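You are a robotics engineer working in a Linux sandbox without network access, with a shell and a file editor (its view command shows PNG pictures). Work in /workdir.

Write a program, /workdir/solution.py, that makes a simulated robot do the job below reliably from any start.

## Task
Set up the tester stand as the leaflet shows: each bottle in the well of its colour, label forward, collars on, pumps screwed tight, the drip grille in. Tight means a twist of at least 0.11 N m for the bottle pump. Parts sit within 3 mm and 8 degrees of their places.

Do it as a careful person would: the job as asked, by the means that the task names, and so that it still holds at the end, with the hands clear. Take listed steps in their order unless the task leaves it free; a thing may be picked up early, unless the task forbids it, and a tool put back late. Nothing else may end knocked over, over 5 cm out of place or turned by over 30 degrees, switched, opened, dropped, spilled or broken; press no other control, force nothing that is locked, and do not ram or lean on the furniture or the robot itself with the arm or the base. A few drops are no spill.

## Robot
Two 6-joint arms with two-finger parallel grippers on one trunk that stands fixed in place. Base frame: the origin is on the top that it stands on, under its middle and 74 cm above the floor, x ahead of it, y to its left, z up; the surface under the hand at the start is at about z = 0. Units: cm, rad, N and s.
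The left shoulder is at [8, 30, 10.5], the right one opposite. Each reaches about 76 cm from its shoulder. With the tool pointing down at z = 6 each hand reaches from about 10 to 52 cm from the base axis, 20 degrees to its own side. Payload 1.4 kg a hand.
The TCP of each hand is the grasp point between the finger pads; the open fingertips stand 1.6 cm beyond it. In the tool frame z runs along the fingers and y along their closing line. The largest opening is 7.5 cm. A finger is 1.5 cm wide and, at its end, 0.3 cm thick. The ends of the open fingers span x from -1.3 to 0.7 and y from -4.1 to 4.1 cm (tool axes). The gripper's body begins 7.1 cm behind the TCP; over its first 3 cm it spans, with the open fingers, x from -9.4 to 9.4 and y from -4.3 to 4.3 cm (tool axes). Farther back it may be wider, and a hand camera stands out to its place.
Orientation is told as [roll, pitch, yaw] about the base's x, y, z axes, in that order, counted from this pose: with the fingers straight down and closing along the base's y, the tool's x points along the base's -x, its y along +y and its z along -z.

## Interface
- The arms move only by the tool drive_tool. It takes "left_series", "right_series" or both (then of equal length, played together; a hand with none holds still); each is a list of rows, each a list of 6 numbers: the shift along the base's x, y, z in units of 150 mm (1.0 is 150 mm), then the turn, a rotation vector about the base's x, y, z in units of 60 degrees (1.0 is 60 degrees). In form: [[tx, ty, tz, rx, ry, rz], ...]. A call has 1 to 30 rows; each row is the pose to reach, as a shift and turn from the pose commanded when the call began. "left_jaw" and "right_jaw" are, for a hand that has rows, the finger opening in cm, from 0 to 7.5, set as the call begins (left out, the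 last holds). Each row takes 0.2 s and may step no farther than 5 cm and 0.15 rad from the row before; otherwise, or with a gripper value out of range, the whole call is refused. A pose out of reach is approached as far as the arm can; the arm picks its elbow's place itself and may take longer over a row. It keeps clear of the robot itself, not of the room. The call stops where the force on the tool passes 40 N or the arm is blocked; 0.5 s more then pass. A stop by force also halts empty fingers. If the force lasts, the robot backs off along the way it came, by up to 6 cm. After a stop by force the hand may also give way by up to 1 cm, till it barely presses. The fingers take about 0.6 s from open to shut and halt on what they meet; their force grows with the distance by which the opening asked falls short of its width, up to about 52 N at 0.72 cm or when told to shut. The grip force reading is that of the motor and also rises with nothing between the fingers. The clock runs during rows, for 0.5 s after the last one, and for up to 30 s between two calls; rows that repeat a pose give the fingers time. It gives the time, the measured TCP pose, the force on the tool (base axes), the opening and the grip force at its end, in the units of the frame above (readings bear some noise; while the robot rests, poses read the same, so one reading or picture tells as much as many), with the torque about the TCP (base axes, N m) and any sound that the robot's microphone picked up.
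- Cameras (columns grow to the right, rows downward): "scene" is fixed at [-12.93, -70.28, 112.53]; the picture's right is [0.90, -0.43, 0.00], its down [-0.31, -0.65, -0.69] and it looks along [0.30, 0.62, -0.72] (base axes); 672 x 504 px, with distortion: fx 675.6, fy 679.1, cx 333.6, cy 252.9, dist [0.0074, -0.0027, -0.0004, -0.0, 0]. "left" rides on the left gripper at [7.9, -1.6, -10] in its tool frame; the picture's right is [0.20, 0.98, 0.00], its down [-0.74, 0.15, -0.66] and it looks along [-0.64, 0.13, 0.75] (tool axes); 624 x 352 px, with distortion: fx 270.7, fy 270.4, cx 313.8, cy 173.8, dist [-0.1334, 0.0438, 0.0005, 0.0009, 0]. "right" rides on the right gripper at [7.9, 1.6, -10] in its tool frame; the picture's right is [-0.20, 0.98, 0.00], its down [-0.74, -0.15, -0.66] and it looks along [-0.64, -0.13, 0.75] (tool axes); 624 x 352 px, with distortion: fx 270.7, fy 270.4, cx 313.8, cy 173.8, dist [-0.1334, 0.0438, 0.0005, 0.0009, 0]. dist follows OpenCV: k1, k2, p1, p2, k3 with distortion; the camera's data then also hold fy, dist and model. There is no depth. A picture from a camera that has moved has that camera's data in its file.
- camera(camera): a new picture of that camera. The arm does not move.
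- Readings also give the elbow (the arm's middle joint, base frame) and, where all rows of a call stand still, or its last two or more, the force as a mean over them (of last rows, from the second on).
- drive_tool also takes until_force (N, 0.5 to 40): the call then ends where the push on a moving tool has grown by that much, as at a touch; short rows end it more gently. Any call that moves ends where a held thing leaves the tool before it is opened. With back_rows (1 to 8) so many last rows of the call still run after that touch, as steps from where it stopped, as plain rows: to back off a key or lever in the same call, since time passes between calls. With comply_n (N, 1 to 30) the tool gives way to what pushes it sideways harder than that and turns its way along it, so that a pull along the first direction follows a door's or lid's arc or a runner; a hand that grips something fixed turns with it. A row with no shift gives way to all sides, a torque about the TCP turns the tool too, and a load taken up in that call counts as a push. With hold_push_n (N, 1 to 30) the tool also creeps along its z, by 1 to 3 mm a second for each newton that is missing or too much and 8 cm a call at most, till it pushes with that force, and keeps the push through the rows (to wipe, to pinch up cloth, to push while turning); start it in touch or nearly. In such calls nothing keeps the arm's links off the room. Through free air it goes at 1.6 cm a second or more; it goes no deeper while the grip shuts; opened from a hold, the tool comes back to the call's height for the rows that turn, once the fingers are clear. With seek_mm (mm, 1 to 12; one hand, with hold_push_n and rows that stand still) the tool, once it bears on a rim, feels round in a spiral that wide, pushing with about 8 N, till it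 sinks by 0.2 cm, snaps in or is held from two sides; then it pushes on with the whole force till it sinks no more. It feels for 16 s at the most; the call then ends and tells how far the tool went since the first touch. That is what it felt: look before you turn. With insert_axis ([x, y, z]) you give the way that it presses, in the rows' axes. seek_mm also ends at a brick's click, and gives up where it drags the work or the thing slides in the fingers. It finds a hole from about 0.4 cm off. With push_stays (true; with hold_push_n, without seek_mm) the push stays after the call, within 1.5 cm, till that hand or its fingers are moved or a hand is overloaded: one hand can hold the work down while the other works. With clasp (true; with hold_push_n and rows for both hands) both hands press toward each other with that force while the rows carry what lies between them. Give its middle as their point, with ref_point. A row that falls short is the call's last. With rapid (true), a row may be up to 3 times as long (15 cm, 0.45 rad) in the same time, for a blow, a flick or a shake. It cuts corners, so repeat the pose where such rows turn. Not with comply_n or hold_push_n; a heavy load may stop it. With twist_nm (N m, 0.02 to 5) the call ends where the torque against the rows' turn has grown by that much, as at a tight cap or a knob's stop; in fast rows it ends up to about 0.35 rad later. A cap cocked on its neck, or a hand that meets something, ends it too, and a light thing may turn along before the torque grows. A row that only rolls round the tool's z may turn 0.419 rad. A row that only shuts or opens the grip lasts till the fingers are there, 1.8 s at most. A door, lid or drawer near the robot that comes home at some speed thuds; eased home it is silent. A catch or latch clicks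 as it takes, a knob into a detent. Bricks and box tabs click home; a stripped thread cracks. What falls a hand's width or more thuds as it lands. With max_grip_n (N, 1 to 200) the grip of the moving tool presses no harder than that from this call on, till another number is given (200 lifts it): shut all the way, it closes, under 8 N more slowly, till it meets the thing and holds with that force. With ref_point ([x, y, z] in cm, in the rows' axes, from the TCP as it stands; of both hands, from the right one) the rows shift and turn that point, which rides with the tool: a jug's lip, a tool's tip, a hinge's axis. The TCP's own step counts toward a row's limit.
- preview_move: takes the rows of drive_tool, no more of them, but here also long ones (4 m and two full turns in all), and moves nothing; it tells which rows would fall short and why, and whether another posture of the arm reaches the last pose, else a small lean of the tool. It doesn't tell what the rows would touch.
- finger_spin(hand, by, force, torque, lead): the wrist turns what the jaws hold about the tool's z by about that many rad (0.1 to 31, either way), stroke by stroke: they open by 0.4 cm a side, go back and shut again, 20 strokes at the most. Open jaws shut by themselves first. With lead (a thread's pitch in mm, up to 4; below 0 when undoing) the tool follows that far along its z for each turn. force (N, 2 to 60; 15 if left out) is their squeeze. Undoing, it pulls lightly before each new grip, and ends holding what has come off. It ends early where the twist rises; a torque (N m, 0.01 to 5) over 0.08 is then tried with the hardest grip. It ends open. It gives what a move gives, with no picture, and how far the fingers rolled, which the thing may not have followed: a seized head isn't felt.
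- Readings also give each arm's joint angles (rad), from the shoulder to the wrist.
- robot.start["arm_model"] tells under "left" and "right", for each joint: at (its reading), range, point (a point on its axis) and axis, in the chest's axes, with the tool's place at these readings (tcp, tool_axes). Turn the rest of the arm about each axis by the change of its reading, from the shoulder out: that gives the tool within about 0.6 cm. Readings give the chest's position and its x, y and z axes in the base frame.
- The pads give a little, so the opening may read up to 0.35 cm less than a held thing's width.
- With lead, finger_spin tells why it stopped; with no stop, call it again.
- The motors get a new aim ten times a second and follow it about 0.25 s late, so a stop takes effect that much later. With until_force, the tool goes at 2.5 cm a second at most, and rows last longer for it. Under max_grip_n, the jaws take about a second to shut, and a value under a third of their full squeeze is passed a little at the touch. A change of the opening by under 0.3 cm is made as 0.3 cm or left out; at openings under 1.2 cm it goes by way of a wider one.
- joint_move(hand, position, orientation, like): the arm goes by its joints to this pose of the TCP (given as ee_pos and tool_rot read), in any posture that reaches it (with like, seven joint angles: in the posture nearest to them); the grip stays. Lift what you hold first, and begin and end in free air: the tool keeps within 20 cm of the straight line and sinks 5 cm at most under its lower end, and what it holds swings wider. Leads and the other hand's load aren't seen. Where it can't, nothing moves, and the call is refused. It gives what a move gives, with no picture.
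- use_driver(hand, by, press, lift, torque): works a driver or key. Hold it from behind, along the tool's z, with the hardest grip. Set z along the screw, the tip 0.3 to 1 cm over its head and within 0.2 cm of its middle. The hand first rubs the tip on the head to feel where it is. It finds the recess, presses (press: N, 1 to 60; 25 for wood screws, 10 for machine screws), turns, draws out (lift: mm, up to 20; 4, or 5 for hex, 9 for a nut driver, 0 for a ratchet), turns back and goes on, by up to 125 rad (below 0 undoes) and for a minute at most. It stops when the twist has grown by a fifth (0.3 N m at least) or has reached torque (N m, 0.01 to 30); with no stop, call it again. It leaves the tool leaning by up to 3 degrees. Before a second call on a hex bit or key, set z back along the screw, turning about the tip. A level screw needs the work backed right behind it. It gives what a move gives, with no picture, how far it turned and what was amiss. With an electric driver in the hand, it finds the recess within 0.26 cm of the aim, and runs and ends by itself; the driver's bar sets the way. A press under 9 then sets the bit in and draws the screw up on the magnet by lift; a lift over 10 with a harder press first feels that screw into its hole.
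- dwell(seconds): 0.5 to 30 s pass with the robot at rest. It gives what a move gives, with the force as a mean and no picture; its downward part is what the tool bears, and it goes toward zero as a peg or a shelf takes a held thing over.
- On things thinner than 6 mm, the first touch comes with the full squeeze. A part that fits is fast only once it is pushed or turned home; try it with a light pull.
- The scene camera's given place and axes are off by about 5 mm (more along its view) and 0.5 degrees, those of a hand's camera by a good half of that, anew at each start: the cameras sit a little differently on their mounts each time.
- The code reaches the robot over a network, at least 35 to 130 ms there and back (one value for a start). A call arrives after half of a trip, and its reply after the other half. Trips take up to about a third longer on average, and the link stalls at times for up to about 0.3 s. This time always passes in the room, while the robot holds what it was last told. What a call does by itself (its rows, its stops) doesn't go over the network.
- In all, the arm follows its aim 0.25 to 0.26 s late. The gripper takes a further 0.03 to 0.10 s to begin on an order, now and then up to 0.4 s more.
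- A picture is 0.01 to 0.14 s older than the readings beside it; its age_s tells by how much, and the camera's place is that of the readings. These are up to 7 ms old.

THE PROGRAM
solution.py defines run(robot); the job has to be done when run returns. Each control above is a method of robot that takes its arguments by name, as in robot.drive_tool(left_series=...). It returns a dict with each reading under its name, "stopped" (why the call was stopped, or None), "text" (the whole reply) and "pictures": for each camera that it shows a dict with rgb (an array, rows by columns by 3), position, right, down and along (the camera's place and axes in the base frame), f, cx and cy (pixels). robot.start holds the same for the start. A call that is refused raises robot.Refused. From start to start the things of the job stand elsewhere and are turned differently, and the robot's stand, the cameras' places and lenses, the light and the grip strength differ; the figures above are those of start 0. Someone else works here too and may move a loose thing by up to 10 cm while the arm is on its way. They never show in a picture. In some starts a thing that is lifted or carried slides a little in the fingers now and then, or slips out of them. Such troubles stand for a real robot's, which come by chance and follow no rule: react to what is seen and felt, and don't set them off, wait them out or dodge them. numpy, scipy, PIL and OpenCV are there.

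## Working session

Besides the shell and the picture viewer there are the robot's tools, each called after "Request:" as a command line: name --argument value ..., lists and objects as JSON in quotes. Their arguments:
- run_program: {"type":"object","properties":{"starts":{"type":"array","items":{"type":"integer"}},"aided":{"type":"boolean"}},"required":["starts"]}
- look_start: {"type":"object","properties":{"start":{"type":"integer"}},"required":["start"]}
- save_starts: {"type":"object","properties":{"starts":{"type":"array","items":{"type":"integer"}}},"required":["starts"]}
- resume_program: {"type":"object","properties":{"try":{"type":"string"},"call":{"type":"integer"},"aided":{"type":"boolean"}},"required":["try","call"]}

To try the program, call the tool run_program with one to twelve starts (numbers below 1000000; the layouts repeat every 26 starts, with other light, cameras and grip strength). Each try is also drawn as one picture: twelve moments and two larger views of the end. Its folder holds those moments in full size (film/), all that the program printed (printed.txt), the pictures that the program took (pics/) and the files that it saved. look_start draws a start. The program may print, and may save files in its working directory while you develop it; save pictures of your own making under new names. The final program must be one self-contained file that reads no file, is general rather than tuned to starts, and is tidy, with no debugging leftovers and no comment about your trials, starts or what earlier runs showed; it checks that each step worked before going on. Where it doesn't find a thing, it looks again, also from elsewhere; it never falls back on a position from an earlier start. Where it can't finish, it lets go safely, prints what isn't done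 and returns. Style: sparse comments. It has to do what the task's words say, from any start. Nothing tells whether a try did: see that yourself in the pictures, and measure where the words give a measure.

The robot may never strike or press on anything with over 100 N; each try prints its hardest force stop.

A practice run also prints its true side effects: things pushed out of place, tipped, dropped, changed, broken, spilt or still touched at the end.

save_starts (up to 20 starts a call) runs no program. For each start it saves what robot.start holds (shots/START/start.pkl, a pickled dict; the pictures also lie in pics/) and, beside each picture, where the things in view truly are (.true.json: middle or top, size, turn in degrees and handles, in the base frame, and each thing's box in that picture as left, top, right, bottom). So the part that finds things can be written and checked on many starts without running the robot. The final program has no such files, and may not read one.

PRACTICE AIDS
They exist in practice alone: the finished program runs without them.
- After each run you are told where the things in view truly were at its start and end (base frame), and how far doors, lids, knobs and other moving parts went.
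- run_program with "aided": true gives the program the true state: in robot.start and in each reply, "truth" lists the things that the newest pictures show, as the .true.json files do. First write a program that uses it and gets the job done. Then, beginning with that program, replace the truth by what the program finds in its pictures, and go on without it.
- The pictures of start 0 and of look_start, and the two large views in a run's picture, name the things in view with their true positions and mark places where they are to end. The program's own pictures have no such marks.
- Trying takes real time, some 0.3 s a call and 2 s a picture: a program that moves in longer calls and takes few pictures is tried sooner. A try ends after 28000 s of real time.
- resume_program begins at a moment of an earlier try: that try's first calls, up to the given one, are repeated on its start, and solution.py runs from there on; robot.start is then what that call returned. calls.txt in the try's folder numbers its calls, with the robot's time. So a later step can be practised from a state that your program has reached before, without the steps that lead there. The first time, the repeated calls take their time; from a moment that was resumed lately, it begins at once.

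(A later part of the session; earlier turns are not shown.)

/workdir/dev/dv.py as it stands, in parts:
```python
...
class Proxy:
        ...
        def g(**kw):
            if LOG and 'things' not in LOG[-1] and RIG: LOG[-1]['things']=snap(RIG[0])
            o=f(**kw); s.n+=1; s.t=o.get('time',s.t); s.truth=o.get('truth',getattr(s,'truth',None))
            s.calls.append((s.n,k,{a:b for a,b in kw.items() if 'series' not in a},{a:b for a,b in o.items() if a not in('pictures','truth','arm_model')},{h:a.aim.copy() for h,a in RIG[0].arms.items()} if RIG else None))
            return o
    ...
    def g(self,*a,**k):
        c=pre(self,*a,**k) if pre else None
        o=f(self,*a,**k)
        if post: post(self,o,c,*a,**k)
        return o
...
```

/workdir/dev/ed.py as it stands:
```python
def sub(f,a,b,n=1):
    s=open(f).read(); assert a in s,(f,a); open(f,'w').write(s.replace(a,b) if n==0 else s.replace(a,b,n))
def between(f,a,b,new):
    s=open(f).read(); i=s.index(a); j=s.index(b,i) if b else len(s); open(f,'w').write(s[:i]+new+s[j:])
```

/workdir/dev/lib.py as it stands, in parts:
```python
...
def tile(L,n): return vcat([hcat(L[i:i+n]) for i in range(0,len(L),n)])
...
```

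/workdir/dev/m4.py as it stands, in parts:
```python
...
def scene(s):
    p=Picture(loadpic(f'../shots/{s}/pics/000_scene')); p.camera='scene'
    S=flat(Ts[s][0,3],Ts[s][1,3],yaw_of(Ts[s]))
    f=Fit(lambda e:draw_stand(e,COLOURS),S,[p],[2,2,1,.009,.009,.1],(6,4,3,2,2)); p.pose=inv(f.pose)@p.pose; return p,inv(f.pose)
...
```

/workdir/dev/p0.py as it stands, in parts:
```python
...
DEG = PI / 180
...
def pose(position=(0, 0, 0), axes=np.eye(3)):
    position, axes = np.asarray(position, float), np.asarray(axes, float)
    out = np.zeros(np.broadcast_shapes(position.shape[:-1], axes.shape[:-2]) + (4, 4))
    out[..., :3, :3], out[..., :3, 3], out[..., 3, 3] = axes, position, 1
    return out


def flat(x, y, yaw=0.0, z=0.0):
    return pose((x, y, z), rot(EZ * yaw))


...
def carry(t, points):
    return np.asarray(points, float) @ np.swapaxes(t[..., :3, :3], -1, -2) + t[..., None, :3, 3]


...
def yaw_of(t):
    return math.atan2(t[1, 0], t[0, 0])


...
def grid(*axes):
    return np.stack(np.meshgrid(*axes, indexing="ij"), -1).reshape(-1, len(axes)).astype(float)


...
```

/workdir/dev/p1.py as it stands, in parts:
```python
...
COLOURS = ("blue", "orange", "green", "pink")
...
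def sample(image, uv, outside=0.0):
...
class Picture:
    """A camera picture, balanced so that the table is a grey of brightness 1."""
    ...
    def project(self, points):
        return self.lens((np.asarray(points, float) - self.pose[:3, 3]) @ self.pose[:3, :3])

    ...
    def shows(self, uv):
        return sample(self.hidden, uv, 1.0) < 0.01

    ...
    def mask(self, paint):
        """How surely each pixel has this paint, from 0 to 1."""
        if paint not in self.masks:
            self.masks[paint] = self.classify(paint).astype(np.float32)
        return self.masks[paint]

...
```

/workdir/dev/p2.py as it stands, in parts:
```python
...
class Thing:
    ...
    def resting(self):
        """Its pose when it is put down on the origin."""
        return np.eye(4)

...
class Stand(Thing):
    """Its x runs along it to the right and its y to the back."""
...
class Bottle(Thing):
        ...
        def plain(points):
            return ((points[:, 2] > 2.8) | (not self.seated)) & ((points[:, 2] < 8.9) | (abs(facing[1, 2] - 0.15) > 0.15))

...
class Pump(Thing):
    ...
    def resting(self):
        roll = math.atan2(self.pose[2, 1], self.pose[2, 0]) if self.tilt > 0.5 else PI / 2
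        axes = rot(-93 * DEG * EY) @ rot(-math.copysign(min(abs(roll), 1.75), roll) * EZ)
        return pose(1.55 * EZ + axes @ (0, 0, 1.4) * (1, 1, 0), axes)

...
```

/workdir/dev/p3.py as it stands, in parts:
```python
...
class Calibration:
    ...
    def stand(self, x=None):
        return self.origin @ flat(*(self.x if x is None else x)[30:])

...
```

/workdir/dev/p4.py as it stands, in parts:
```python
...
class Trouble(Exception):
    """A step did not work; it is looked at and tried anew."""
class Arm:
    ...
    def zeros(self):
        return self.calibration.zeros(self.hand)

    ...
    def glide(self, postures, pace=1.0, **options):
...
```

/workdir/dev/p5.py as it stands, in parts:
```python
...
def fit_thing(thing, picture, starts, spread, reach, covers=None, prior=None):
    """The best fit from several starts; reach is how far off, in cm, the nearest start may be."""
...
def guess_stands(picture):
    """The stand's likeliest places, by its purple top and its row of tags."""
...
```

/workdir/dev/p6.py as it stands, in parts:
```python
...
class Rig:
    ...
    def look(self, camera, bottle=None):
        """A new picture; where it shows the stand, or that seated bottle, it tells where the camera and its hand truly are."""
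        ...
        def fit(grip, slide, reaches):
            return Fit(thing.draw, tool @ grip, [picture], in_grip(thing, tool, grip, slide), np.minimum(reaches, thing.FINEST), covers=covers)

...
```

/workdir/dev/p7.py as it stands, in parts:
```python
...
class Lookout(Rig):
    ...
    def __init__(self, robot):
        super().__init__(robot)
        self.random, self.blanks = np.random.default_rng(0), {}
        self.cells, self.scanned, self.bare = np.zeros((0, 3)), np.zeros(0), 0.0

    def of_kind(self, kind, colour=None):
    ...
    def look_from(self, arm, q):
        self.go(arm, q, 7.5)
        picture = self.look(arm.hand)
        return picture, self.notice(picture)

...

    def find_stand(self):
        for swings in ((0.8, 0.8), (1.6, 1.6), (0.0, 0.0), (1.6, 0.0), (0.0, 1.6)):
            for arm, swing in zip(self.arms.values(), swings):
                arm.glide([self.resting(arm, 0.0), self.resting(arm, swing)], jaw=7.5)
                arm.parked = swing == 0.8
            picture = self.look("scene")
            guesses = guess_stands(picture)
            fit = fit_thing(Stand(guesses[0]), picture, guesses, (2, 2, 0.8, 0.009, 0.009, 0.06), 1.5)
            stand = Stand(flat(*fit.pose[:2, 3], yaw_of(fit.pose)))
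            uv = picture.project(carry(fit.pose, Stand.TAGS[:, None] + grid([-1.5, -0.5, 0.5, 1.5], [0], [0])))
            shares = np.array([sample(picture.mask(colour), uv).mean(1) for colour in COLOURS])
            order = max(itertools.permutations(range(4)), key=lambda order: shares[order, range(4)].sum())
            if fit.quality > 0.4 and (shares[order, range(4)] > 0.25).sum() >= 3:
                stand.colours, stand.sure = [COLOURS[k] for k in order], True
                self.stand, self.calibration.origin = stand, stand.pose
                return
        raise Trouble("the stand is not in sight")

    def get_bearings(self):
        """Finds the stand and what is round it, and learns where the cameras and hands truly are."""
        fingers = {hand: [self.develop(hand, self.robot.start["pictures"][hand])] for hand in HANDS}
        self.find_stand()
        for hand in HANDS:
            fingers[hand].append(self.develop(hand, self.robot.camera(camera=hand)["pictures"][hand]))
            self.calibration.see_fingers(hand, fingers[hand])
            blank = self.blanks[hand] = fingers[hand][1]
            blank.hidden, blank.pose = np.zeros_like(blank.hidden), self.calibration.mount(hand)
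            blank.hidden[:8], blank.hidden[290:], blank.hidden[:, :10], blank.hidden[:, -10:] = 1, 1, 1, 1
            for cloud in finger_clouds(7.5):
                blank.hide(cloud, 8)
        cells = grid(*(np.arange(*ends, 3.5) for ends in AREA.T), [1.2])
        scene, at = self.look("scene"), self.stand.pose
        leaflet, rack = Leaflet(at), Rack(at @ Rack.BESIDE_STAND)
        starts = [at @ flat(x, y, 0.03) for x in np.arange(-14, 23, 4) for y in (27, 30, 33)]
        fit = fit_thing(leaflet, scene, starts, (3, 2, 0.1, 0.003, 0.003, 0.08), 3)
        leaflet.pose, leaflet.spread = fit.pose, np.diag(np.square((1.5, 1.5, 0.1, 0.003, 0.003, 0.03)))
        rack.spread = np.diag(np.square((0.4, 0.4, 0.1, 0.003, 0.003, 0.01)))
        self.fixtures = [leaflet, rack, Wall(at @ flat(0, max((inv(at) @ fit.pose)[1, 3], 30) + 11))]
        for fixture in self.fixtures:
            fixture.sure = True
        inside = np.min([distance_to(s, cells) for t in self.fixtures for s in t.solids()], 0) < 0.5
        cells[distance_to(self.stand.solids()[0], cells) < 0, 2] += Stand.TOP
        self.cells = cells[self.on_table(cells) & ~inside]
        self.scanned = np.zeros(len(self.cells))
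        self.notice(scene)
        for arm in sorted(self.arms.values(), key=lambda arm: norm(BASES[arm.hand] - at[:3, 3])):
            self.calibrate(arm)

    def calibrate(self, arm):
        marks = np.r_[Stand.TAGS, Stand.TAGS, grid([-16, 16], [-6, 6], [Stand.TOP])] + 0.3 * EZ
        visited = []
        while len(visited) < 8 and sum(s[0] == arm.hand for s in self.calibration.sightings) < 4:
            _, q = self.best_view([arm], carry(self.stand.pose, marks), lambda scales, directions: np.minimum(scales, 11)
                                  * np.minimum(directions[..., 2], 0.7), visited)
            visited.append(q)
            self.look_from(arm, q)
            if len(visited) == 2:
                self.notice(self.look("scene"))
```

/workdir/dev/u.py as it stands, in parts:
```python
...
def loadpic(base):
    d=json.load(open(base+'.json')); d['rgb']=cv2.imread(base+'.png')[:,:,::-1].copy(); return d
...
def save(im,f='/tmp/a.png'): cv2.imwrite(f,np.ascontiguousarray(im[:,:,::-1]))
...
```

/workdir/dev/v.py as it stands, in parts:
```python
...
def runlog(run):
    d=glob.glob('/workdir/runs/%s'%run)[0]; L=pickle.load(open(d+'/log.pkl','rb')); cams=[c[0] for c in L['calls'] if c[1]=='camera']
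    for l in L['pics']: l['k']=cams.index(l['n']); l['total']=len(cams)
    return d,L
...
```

```bash
cd /workdir/dev; ls ../runs/015_start6/pics; python - <<'E'
from v import *
F=sorted(glob.glob('/workdir/runs/015_start6/pics/*scene.png'))
save(tile([cv2.imread(f)[...,::-1] for f in F[:4]],2))
for f in F:
    p=Picture(loadpic(f[:-4])); G=guess_stands(p); fit=fit_thing(Stand(G[0]),p,G,(2,2,.8,.009,.009,.06),1.5)
    uv = p.project(carry(fit.pose, Stand.TAGS[:, None] + grid([-1.5, -0.5, 0.5, 1.5], [0], [0])))
    print(p.white,[(g[:2,3],round(yaw_of(g)/DEG)) for g in G],fit.pose[:3,3],fit.quality,np.array([sample(p.mask(c), uv).mean(1) for c in COLOURS]).max(0))
E
```

```text
000_left.json
000_left.png
000_right.json
000_right.png
000_scene.json
000_scene.png
004_scene.json
004_scene.png
008_scene.json
008_scene.png
012_scene.json
012_scene.png
016_scene.json
016_scene.png
020_scene.json
020_scene.png
[147.156 145.411 138.059] [(array([39.5, 12. ]), -135), (array([39., 12.]), -132), (array([40., 12.]), -138)] [39.3   12.626  0.561] 0.4681309127077012 [0.    0.    0.393 0.904]
[166.906 165.783 158.25 ] [(array([43.5, 16. ]), -135), (array([43.5, 16. ]), -132), (array([43. , 15.5]), -129)] [44.187 16.567  0.058] 0.2599022103538651 [0.    0.    0.178 0.239]
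[166.781 165.415 158.328] [(array([39.5, 12. ]), -135), (array([39.5, 12. ]), -132), (array([40., 12.]), -138)] [39.297 12.813  0.681] 0.5191359184918337 [0.003 0.004 0.34  0.995]
[157.    155.469 147.873] [(array([39.5, 12. ]), -135), (array([39.5, 12.5]), -132), (array([40., 12.]), -138)] [39.243 13.033  0.791] 0.4815091356885738 [0.    0.014 0.317 0.837]
[163.738 163.185 156.   ] [(array([39.5, 12. ]), -135), (array([39.5, 12. ]), -132), (array([40., 12.]), -138)] [39.294 12.796  0.668] 0.5310952511540569 [0.    0.001 0.321 0.987]
[157.641 156.151 148.412] [(array([39.5, 12. ]), -135), (array([39.5, 12.5]), -132), (array([40., 12.]), -138)] [39.248 12.984  0.764] 0.486680485646644 [0.    0.    0.293 0.913]
```

View /tmp/a.png

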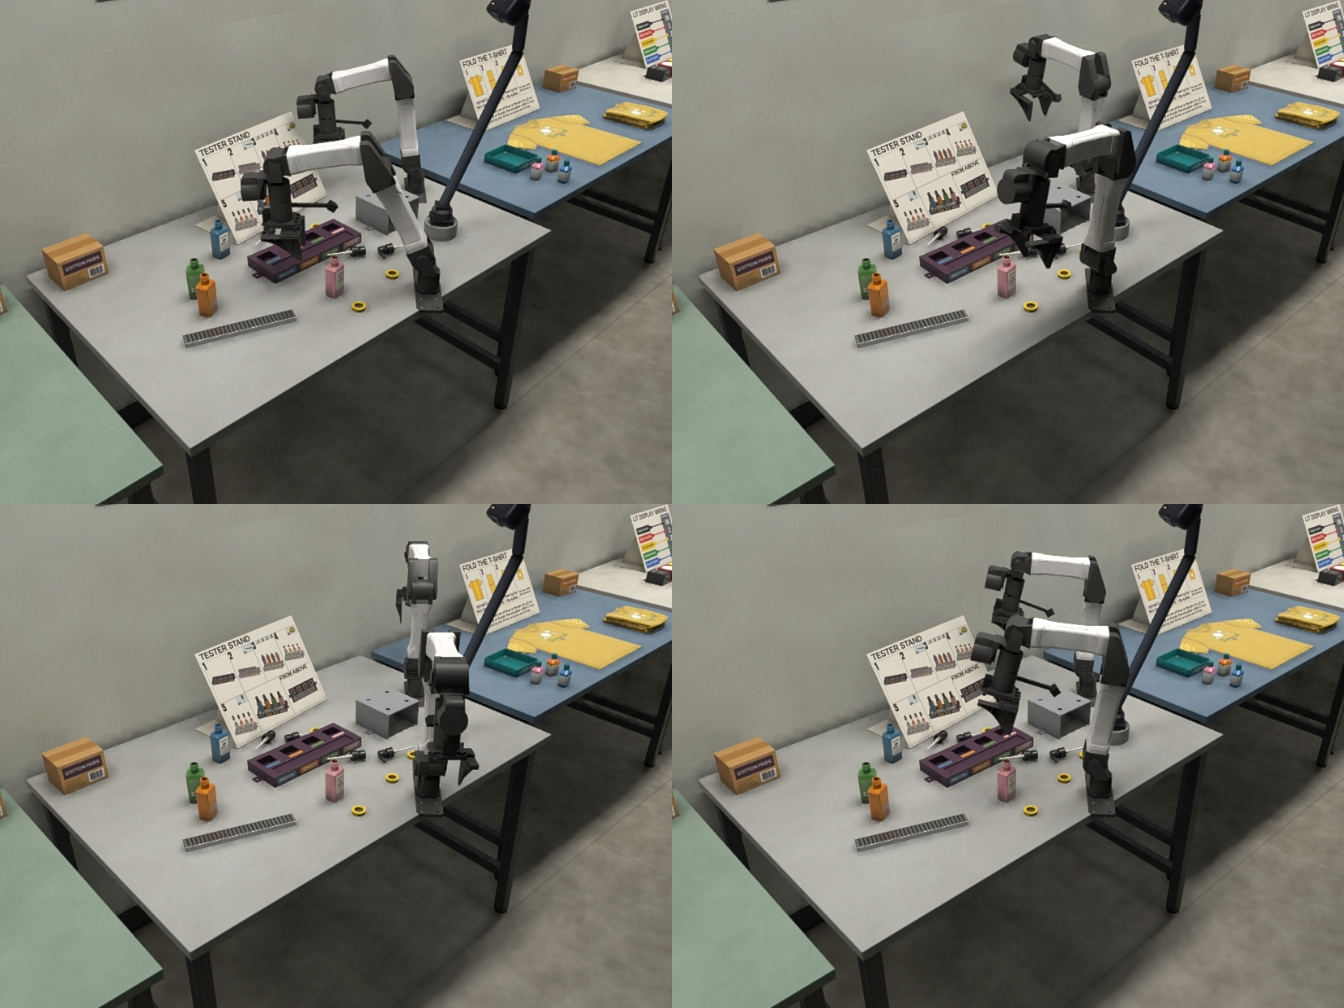

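```bash
cd /workdir/dev; python - <<'E'
from ed import *
between('p7.py','''    def find_stand(self):''','''    def get_bearings(self):''','''    def find_stand(self):
        fits = []
        for swings in ((0.8, 0.8), (1.6, 1.6), (0.0, 0.0), (1.6, 0.0), (0.0, 1.6)):
            for arm, swing in zip(self.arms.values(), swings):
                arm.glide([self.resting(arm, 0.0), self.resting(arm, swing)], jaw=7.5)
                arm.parked = swing == 0.8
            picture = self.look("scene")
            guesses = guess_stands(picture)
            fits.append(fit_thing(Stand(guesses[0]), picture, guesses, (2, 2, 0.8, 0.009, 0.009, 0.06), 1.5))
            if fits[-1].quality > 0.42 and fits[-1].share > 0.8:
                break
        fit = max(fits, key=lambda fit: fit.quality * fit.share)
        if fit.quality * fit.share < 0.2:
            raise Trouble("the stand is not in sight")
        self.stand = Stand(flat(*fit.pose[:2, 3], yaw_of(fit.pose)))
        self.stand.sure, self.calibration.origin = True, self.stand.pose

    def read_tags(self, picture):
        """Notes the colours of the tags in front of the wells; the wells get theirs once three are plain."""
        uv = picture.project(carry(self.stand.pose, Stand.TAGS[:, None] + grid([-1.5, -0.5, 0.5, 1.5], [0], [0])))
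        self.tags += [(sample(picture.mask(colour), uv) * picture.shows(uv)).mean(1) for colour in COLOURS]
        order = max(itertools.permutations(range(4)), key=lambda order: self.tags[order, range(4)].sum())
        if (self.tags[order, range(4)] > 0.6 * self.tags.sum(0) + 0.2).sum() >= 3:
            self.stand.colours = [COLOURS[k] for k in order]

''')
sub('p7.py','''            self.calibrate(arm)
''','''            self.calibrate(arm)
        if "tag" in self.stand.colours:
            raise Trouble("the colours of the wells can't be read")
''')
sub('p7.py','''        while len(visited) < 8 and sum(s[0] == arm.hand for s in self.calibration.sightings) < 4:''','''        while len(visited) < 8 and (sum(s[0] == arm.hand for s in self.calibration.sightings) < 4 or "tag" in self.stand.colours):''')
sub('p7.py','''            self.look_from(arm, q)
            if len(visited)''','''            self.read_tags(self.look_from(arm, q)[0])
            if len(visited)''')
sub('p7.py','''np.random.default_rng(0), {}
''','''np.random.default_rng(0), {}
        self.tags = np.zeros((4, 4))
''')
E
python v.py 015_start2 .85 106 110 112 116 119 129 151 153 156; tail -8 ../runs/015_start2/calls.txt | cut -c1-200; sed -n '/PICK pump/,+12p' ../runs/015_start8/printed.txt | head -20
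```

```text
149 287.7 s camera
150 289.5 s drive_tool
151 289.5 s camera
152 290.9 s drive_tool
153 293.2 s drive_tool
154 298.9 s drive_tool
155 300.1 s drive_tool
156 300.1 s camera
#100 PICK pump left cost 5.0 lean -66 open 5.4 FINAL [ 17. -14.   1.] t 210
#111   load False q 0.80 (0.00 0.00 0.00|0.0 0.0 0.0)
#111   held w 2.97 q 0.80 (0.10 -0.00 0.04|-0.0 0.2 0.0)
#111 PUT pump left cost 0.4 lean -66 open 5.4 FINAL t 228
#114   load True q 0.64 (0.05 0.04 1.06|-0.5 -0.5 -1.3)
#114 TROUBLE the pump has slid in the fingers
#114 PUT pump left cost 0.6 lean -66 open 5.4 FINAL t 236
#118   hover (0.03 -0.03 -0.04|-0.0 0.2 -0.0) S err (-0.01 -0.11 -0.22|0.3 0.0 0.2)
#121   sink 4.8 True (-0.13 0.06 4.71|0.1 0.3 -0.0) [-0.1, 0.8, 0.7]
#128   load True q 0.49 (0.05 0.06 -0.21|5.7 -4.3 -7.3)
#132   hover (0.01 0.09 -0.08|0.6 -0.4 0.0) S err (0.02 -0.04 -0.15|0.2 -0.1 0.0)
#133   sink -0.2 False (0.08 -0.04 0.70|-2.7 0.4 -0.1) [-0.7, 3.2, 1.9]
#137   hover (0.01 0.07 0.11|-0.5 0.4 -0.0) S err (0.15 -0.05 -0.11|0.1 0.1 0.2)
#213 PICK pump right cost 6.8 lean -78 open 5.4 FINAL [ 27. -25.   2.] t 342
#218   doubt pump [ 27. -25.   2.]
#218 TROUBLE the pump is not seen where it was
#220 PICK pump left cost 12.1 lean -78 open 5.4 FINAL [25. 56.  2.] t 359
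#223   doubt pump [25. 56.  2.]
#223 TROUBLE the pump is not seen where it was
#225 PICK pump right cost 12.7 lean 78 open 5.4 spot [ 50. -15.] [ 27. -24.   1.] t 376
```

View /tmp/a.png

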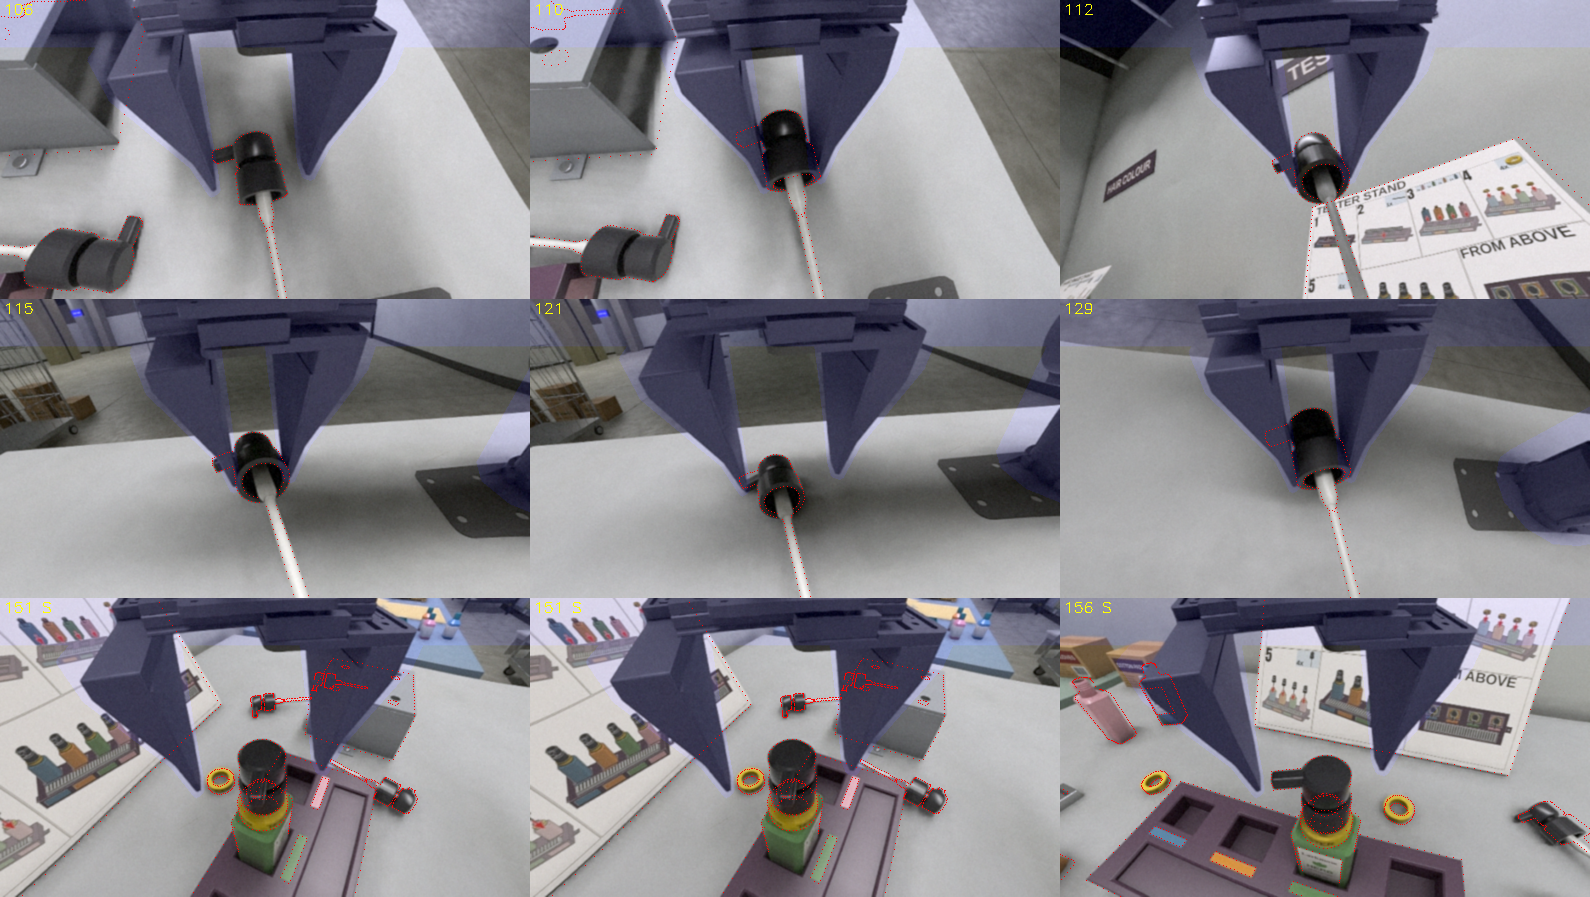

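```bash
cd /workdir/dev; python - <<'E'
from v import *
np.set_printoptions(precision=2,suppress=True,linewidth=200)
d,L=runlog('015_start2')
for n,k,kw,o,_ in L['calls'][-8:]:
    print(n,k,kw,*[o.get('right_'+x) for x in('ee_pos','tool_rot','gripper_width','grip_force','contact_force','ft_torque')],o.get('stopped'))
for l in L['pics'][-3:]: print(l['n'],[(t['centre'],t['yaw'],t['tilt']) for t in l['truth'] if t['centre'][2]>6 and 'leaf' not in t['name']])
E
python v.py 015_start8 .85 103 107 111 114 128 132 218 223 228
```

```text
149 camera {'camera': 'right'} None None None None None None None
150 drive_tool {} [36.77, -30.85, 15.52] [-0.007, -0.078, -0.986] 7.26 0.0 [-0.8, 0.9, 0.1] [-0.02, 0.02, 0.01] None
151 camera {'camera': 'right'} None None None None None None None
152 drive_tool {} [36.77, -30.99, 15.66] [-0.011, -0.08, -0.986] 7.26 0.0 [-1.6, 1.2, -1.5] [0.03, -0.06, -0.02] None
153 drive_tool {'max_grip_n': 30, 'right_jaw': 0.0} [36.78, -31.14, 15.68] [-0.016, -0.086, -0.986] 2.67 28.1 [-1.3, 0.8, 0.1] [0.06, -0.04, -0.01] None
154 drive_tool {'twist_nm': 0.6} [37.06, -30.53, 15.8] [0.014, -0.105, 0.438] 0.0 38.5 [0.7, 0.3, -0.6] [-0.01, 0.0, -0.01] stopped in row 14 (right hand): the held thing left the tool; the commanded pose is now the measured one
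155 drive_tool {'max_grip_n': 200, 'right_jaw': 7.3} [37.12, -30.57, 15.78] [0.012, -0.108, 0.436] 7.26 0.1 [0.2, -0.2, 0.1] [-0.04, -0.01, 0.02] None
156 camera {'camera': 'right'} None None None None None None None
149 [([36.4, -31.0, 10.3], -100.0, 0), ([36.5, -31.0, 6.5], -91.0, 0), ([36.2, -30.4, 9.9], -160.0, 0)]
151 [([36.4, -31.0, 10.3], -100.0, 0), ([36.5, -31.0, 6.5], -91.0, 0), ([36.2, -30.4, 9.9], -160.0, 0)]
156 [([36.6, -31.1, 10.3], -99.0, 0), ([36.5, -31.1, 6.5], -90.0, 0), ([36.3, -30.4, 9.9], -157.0, 0)]
```

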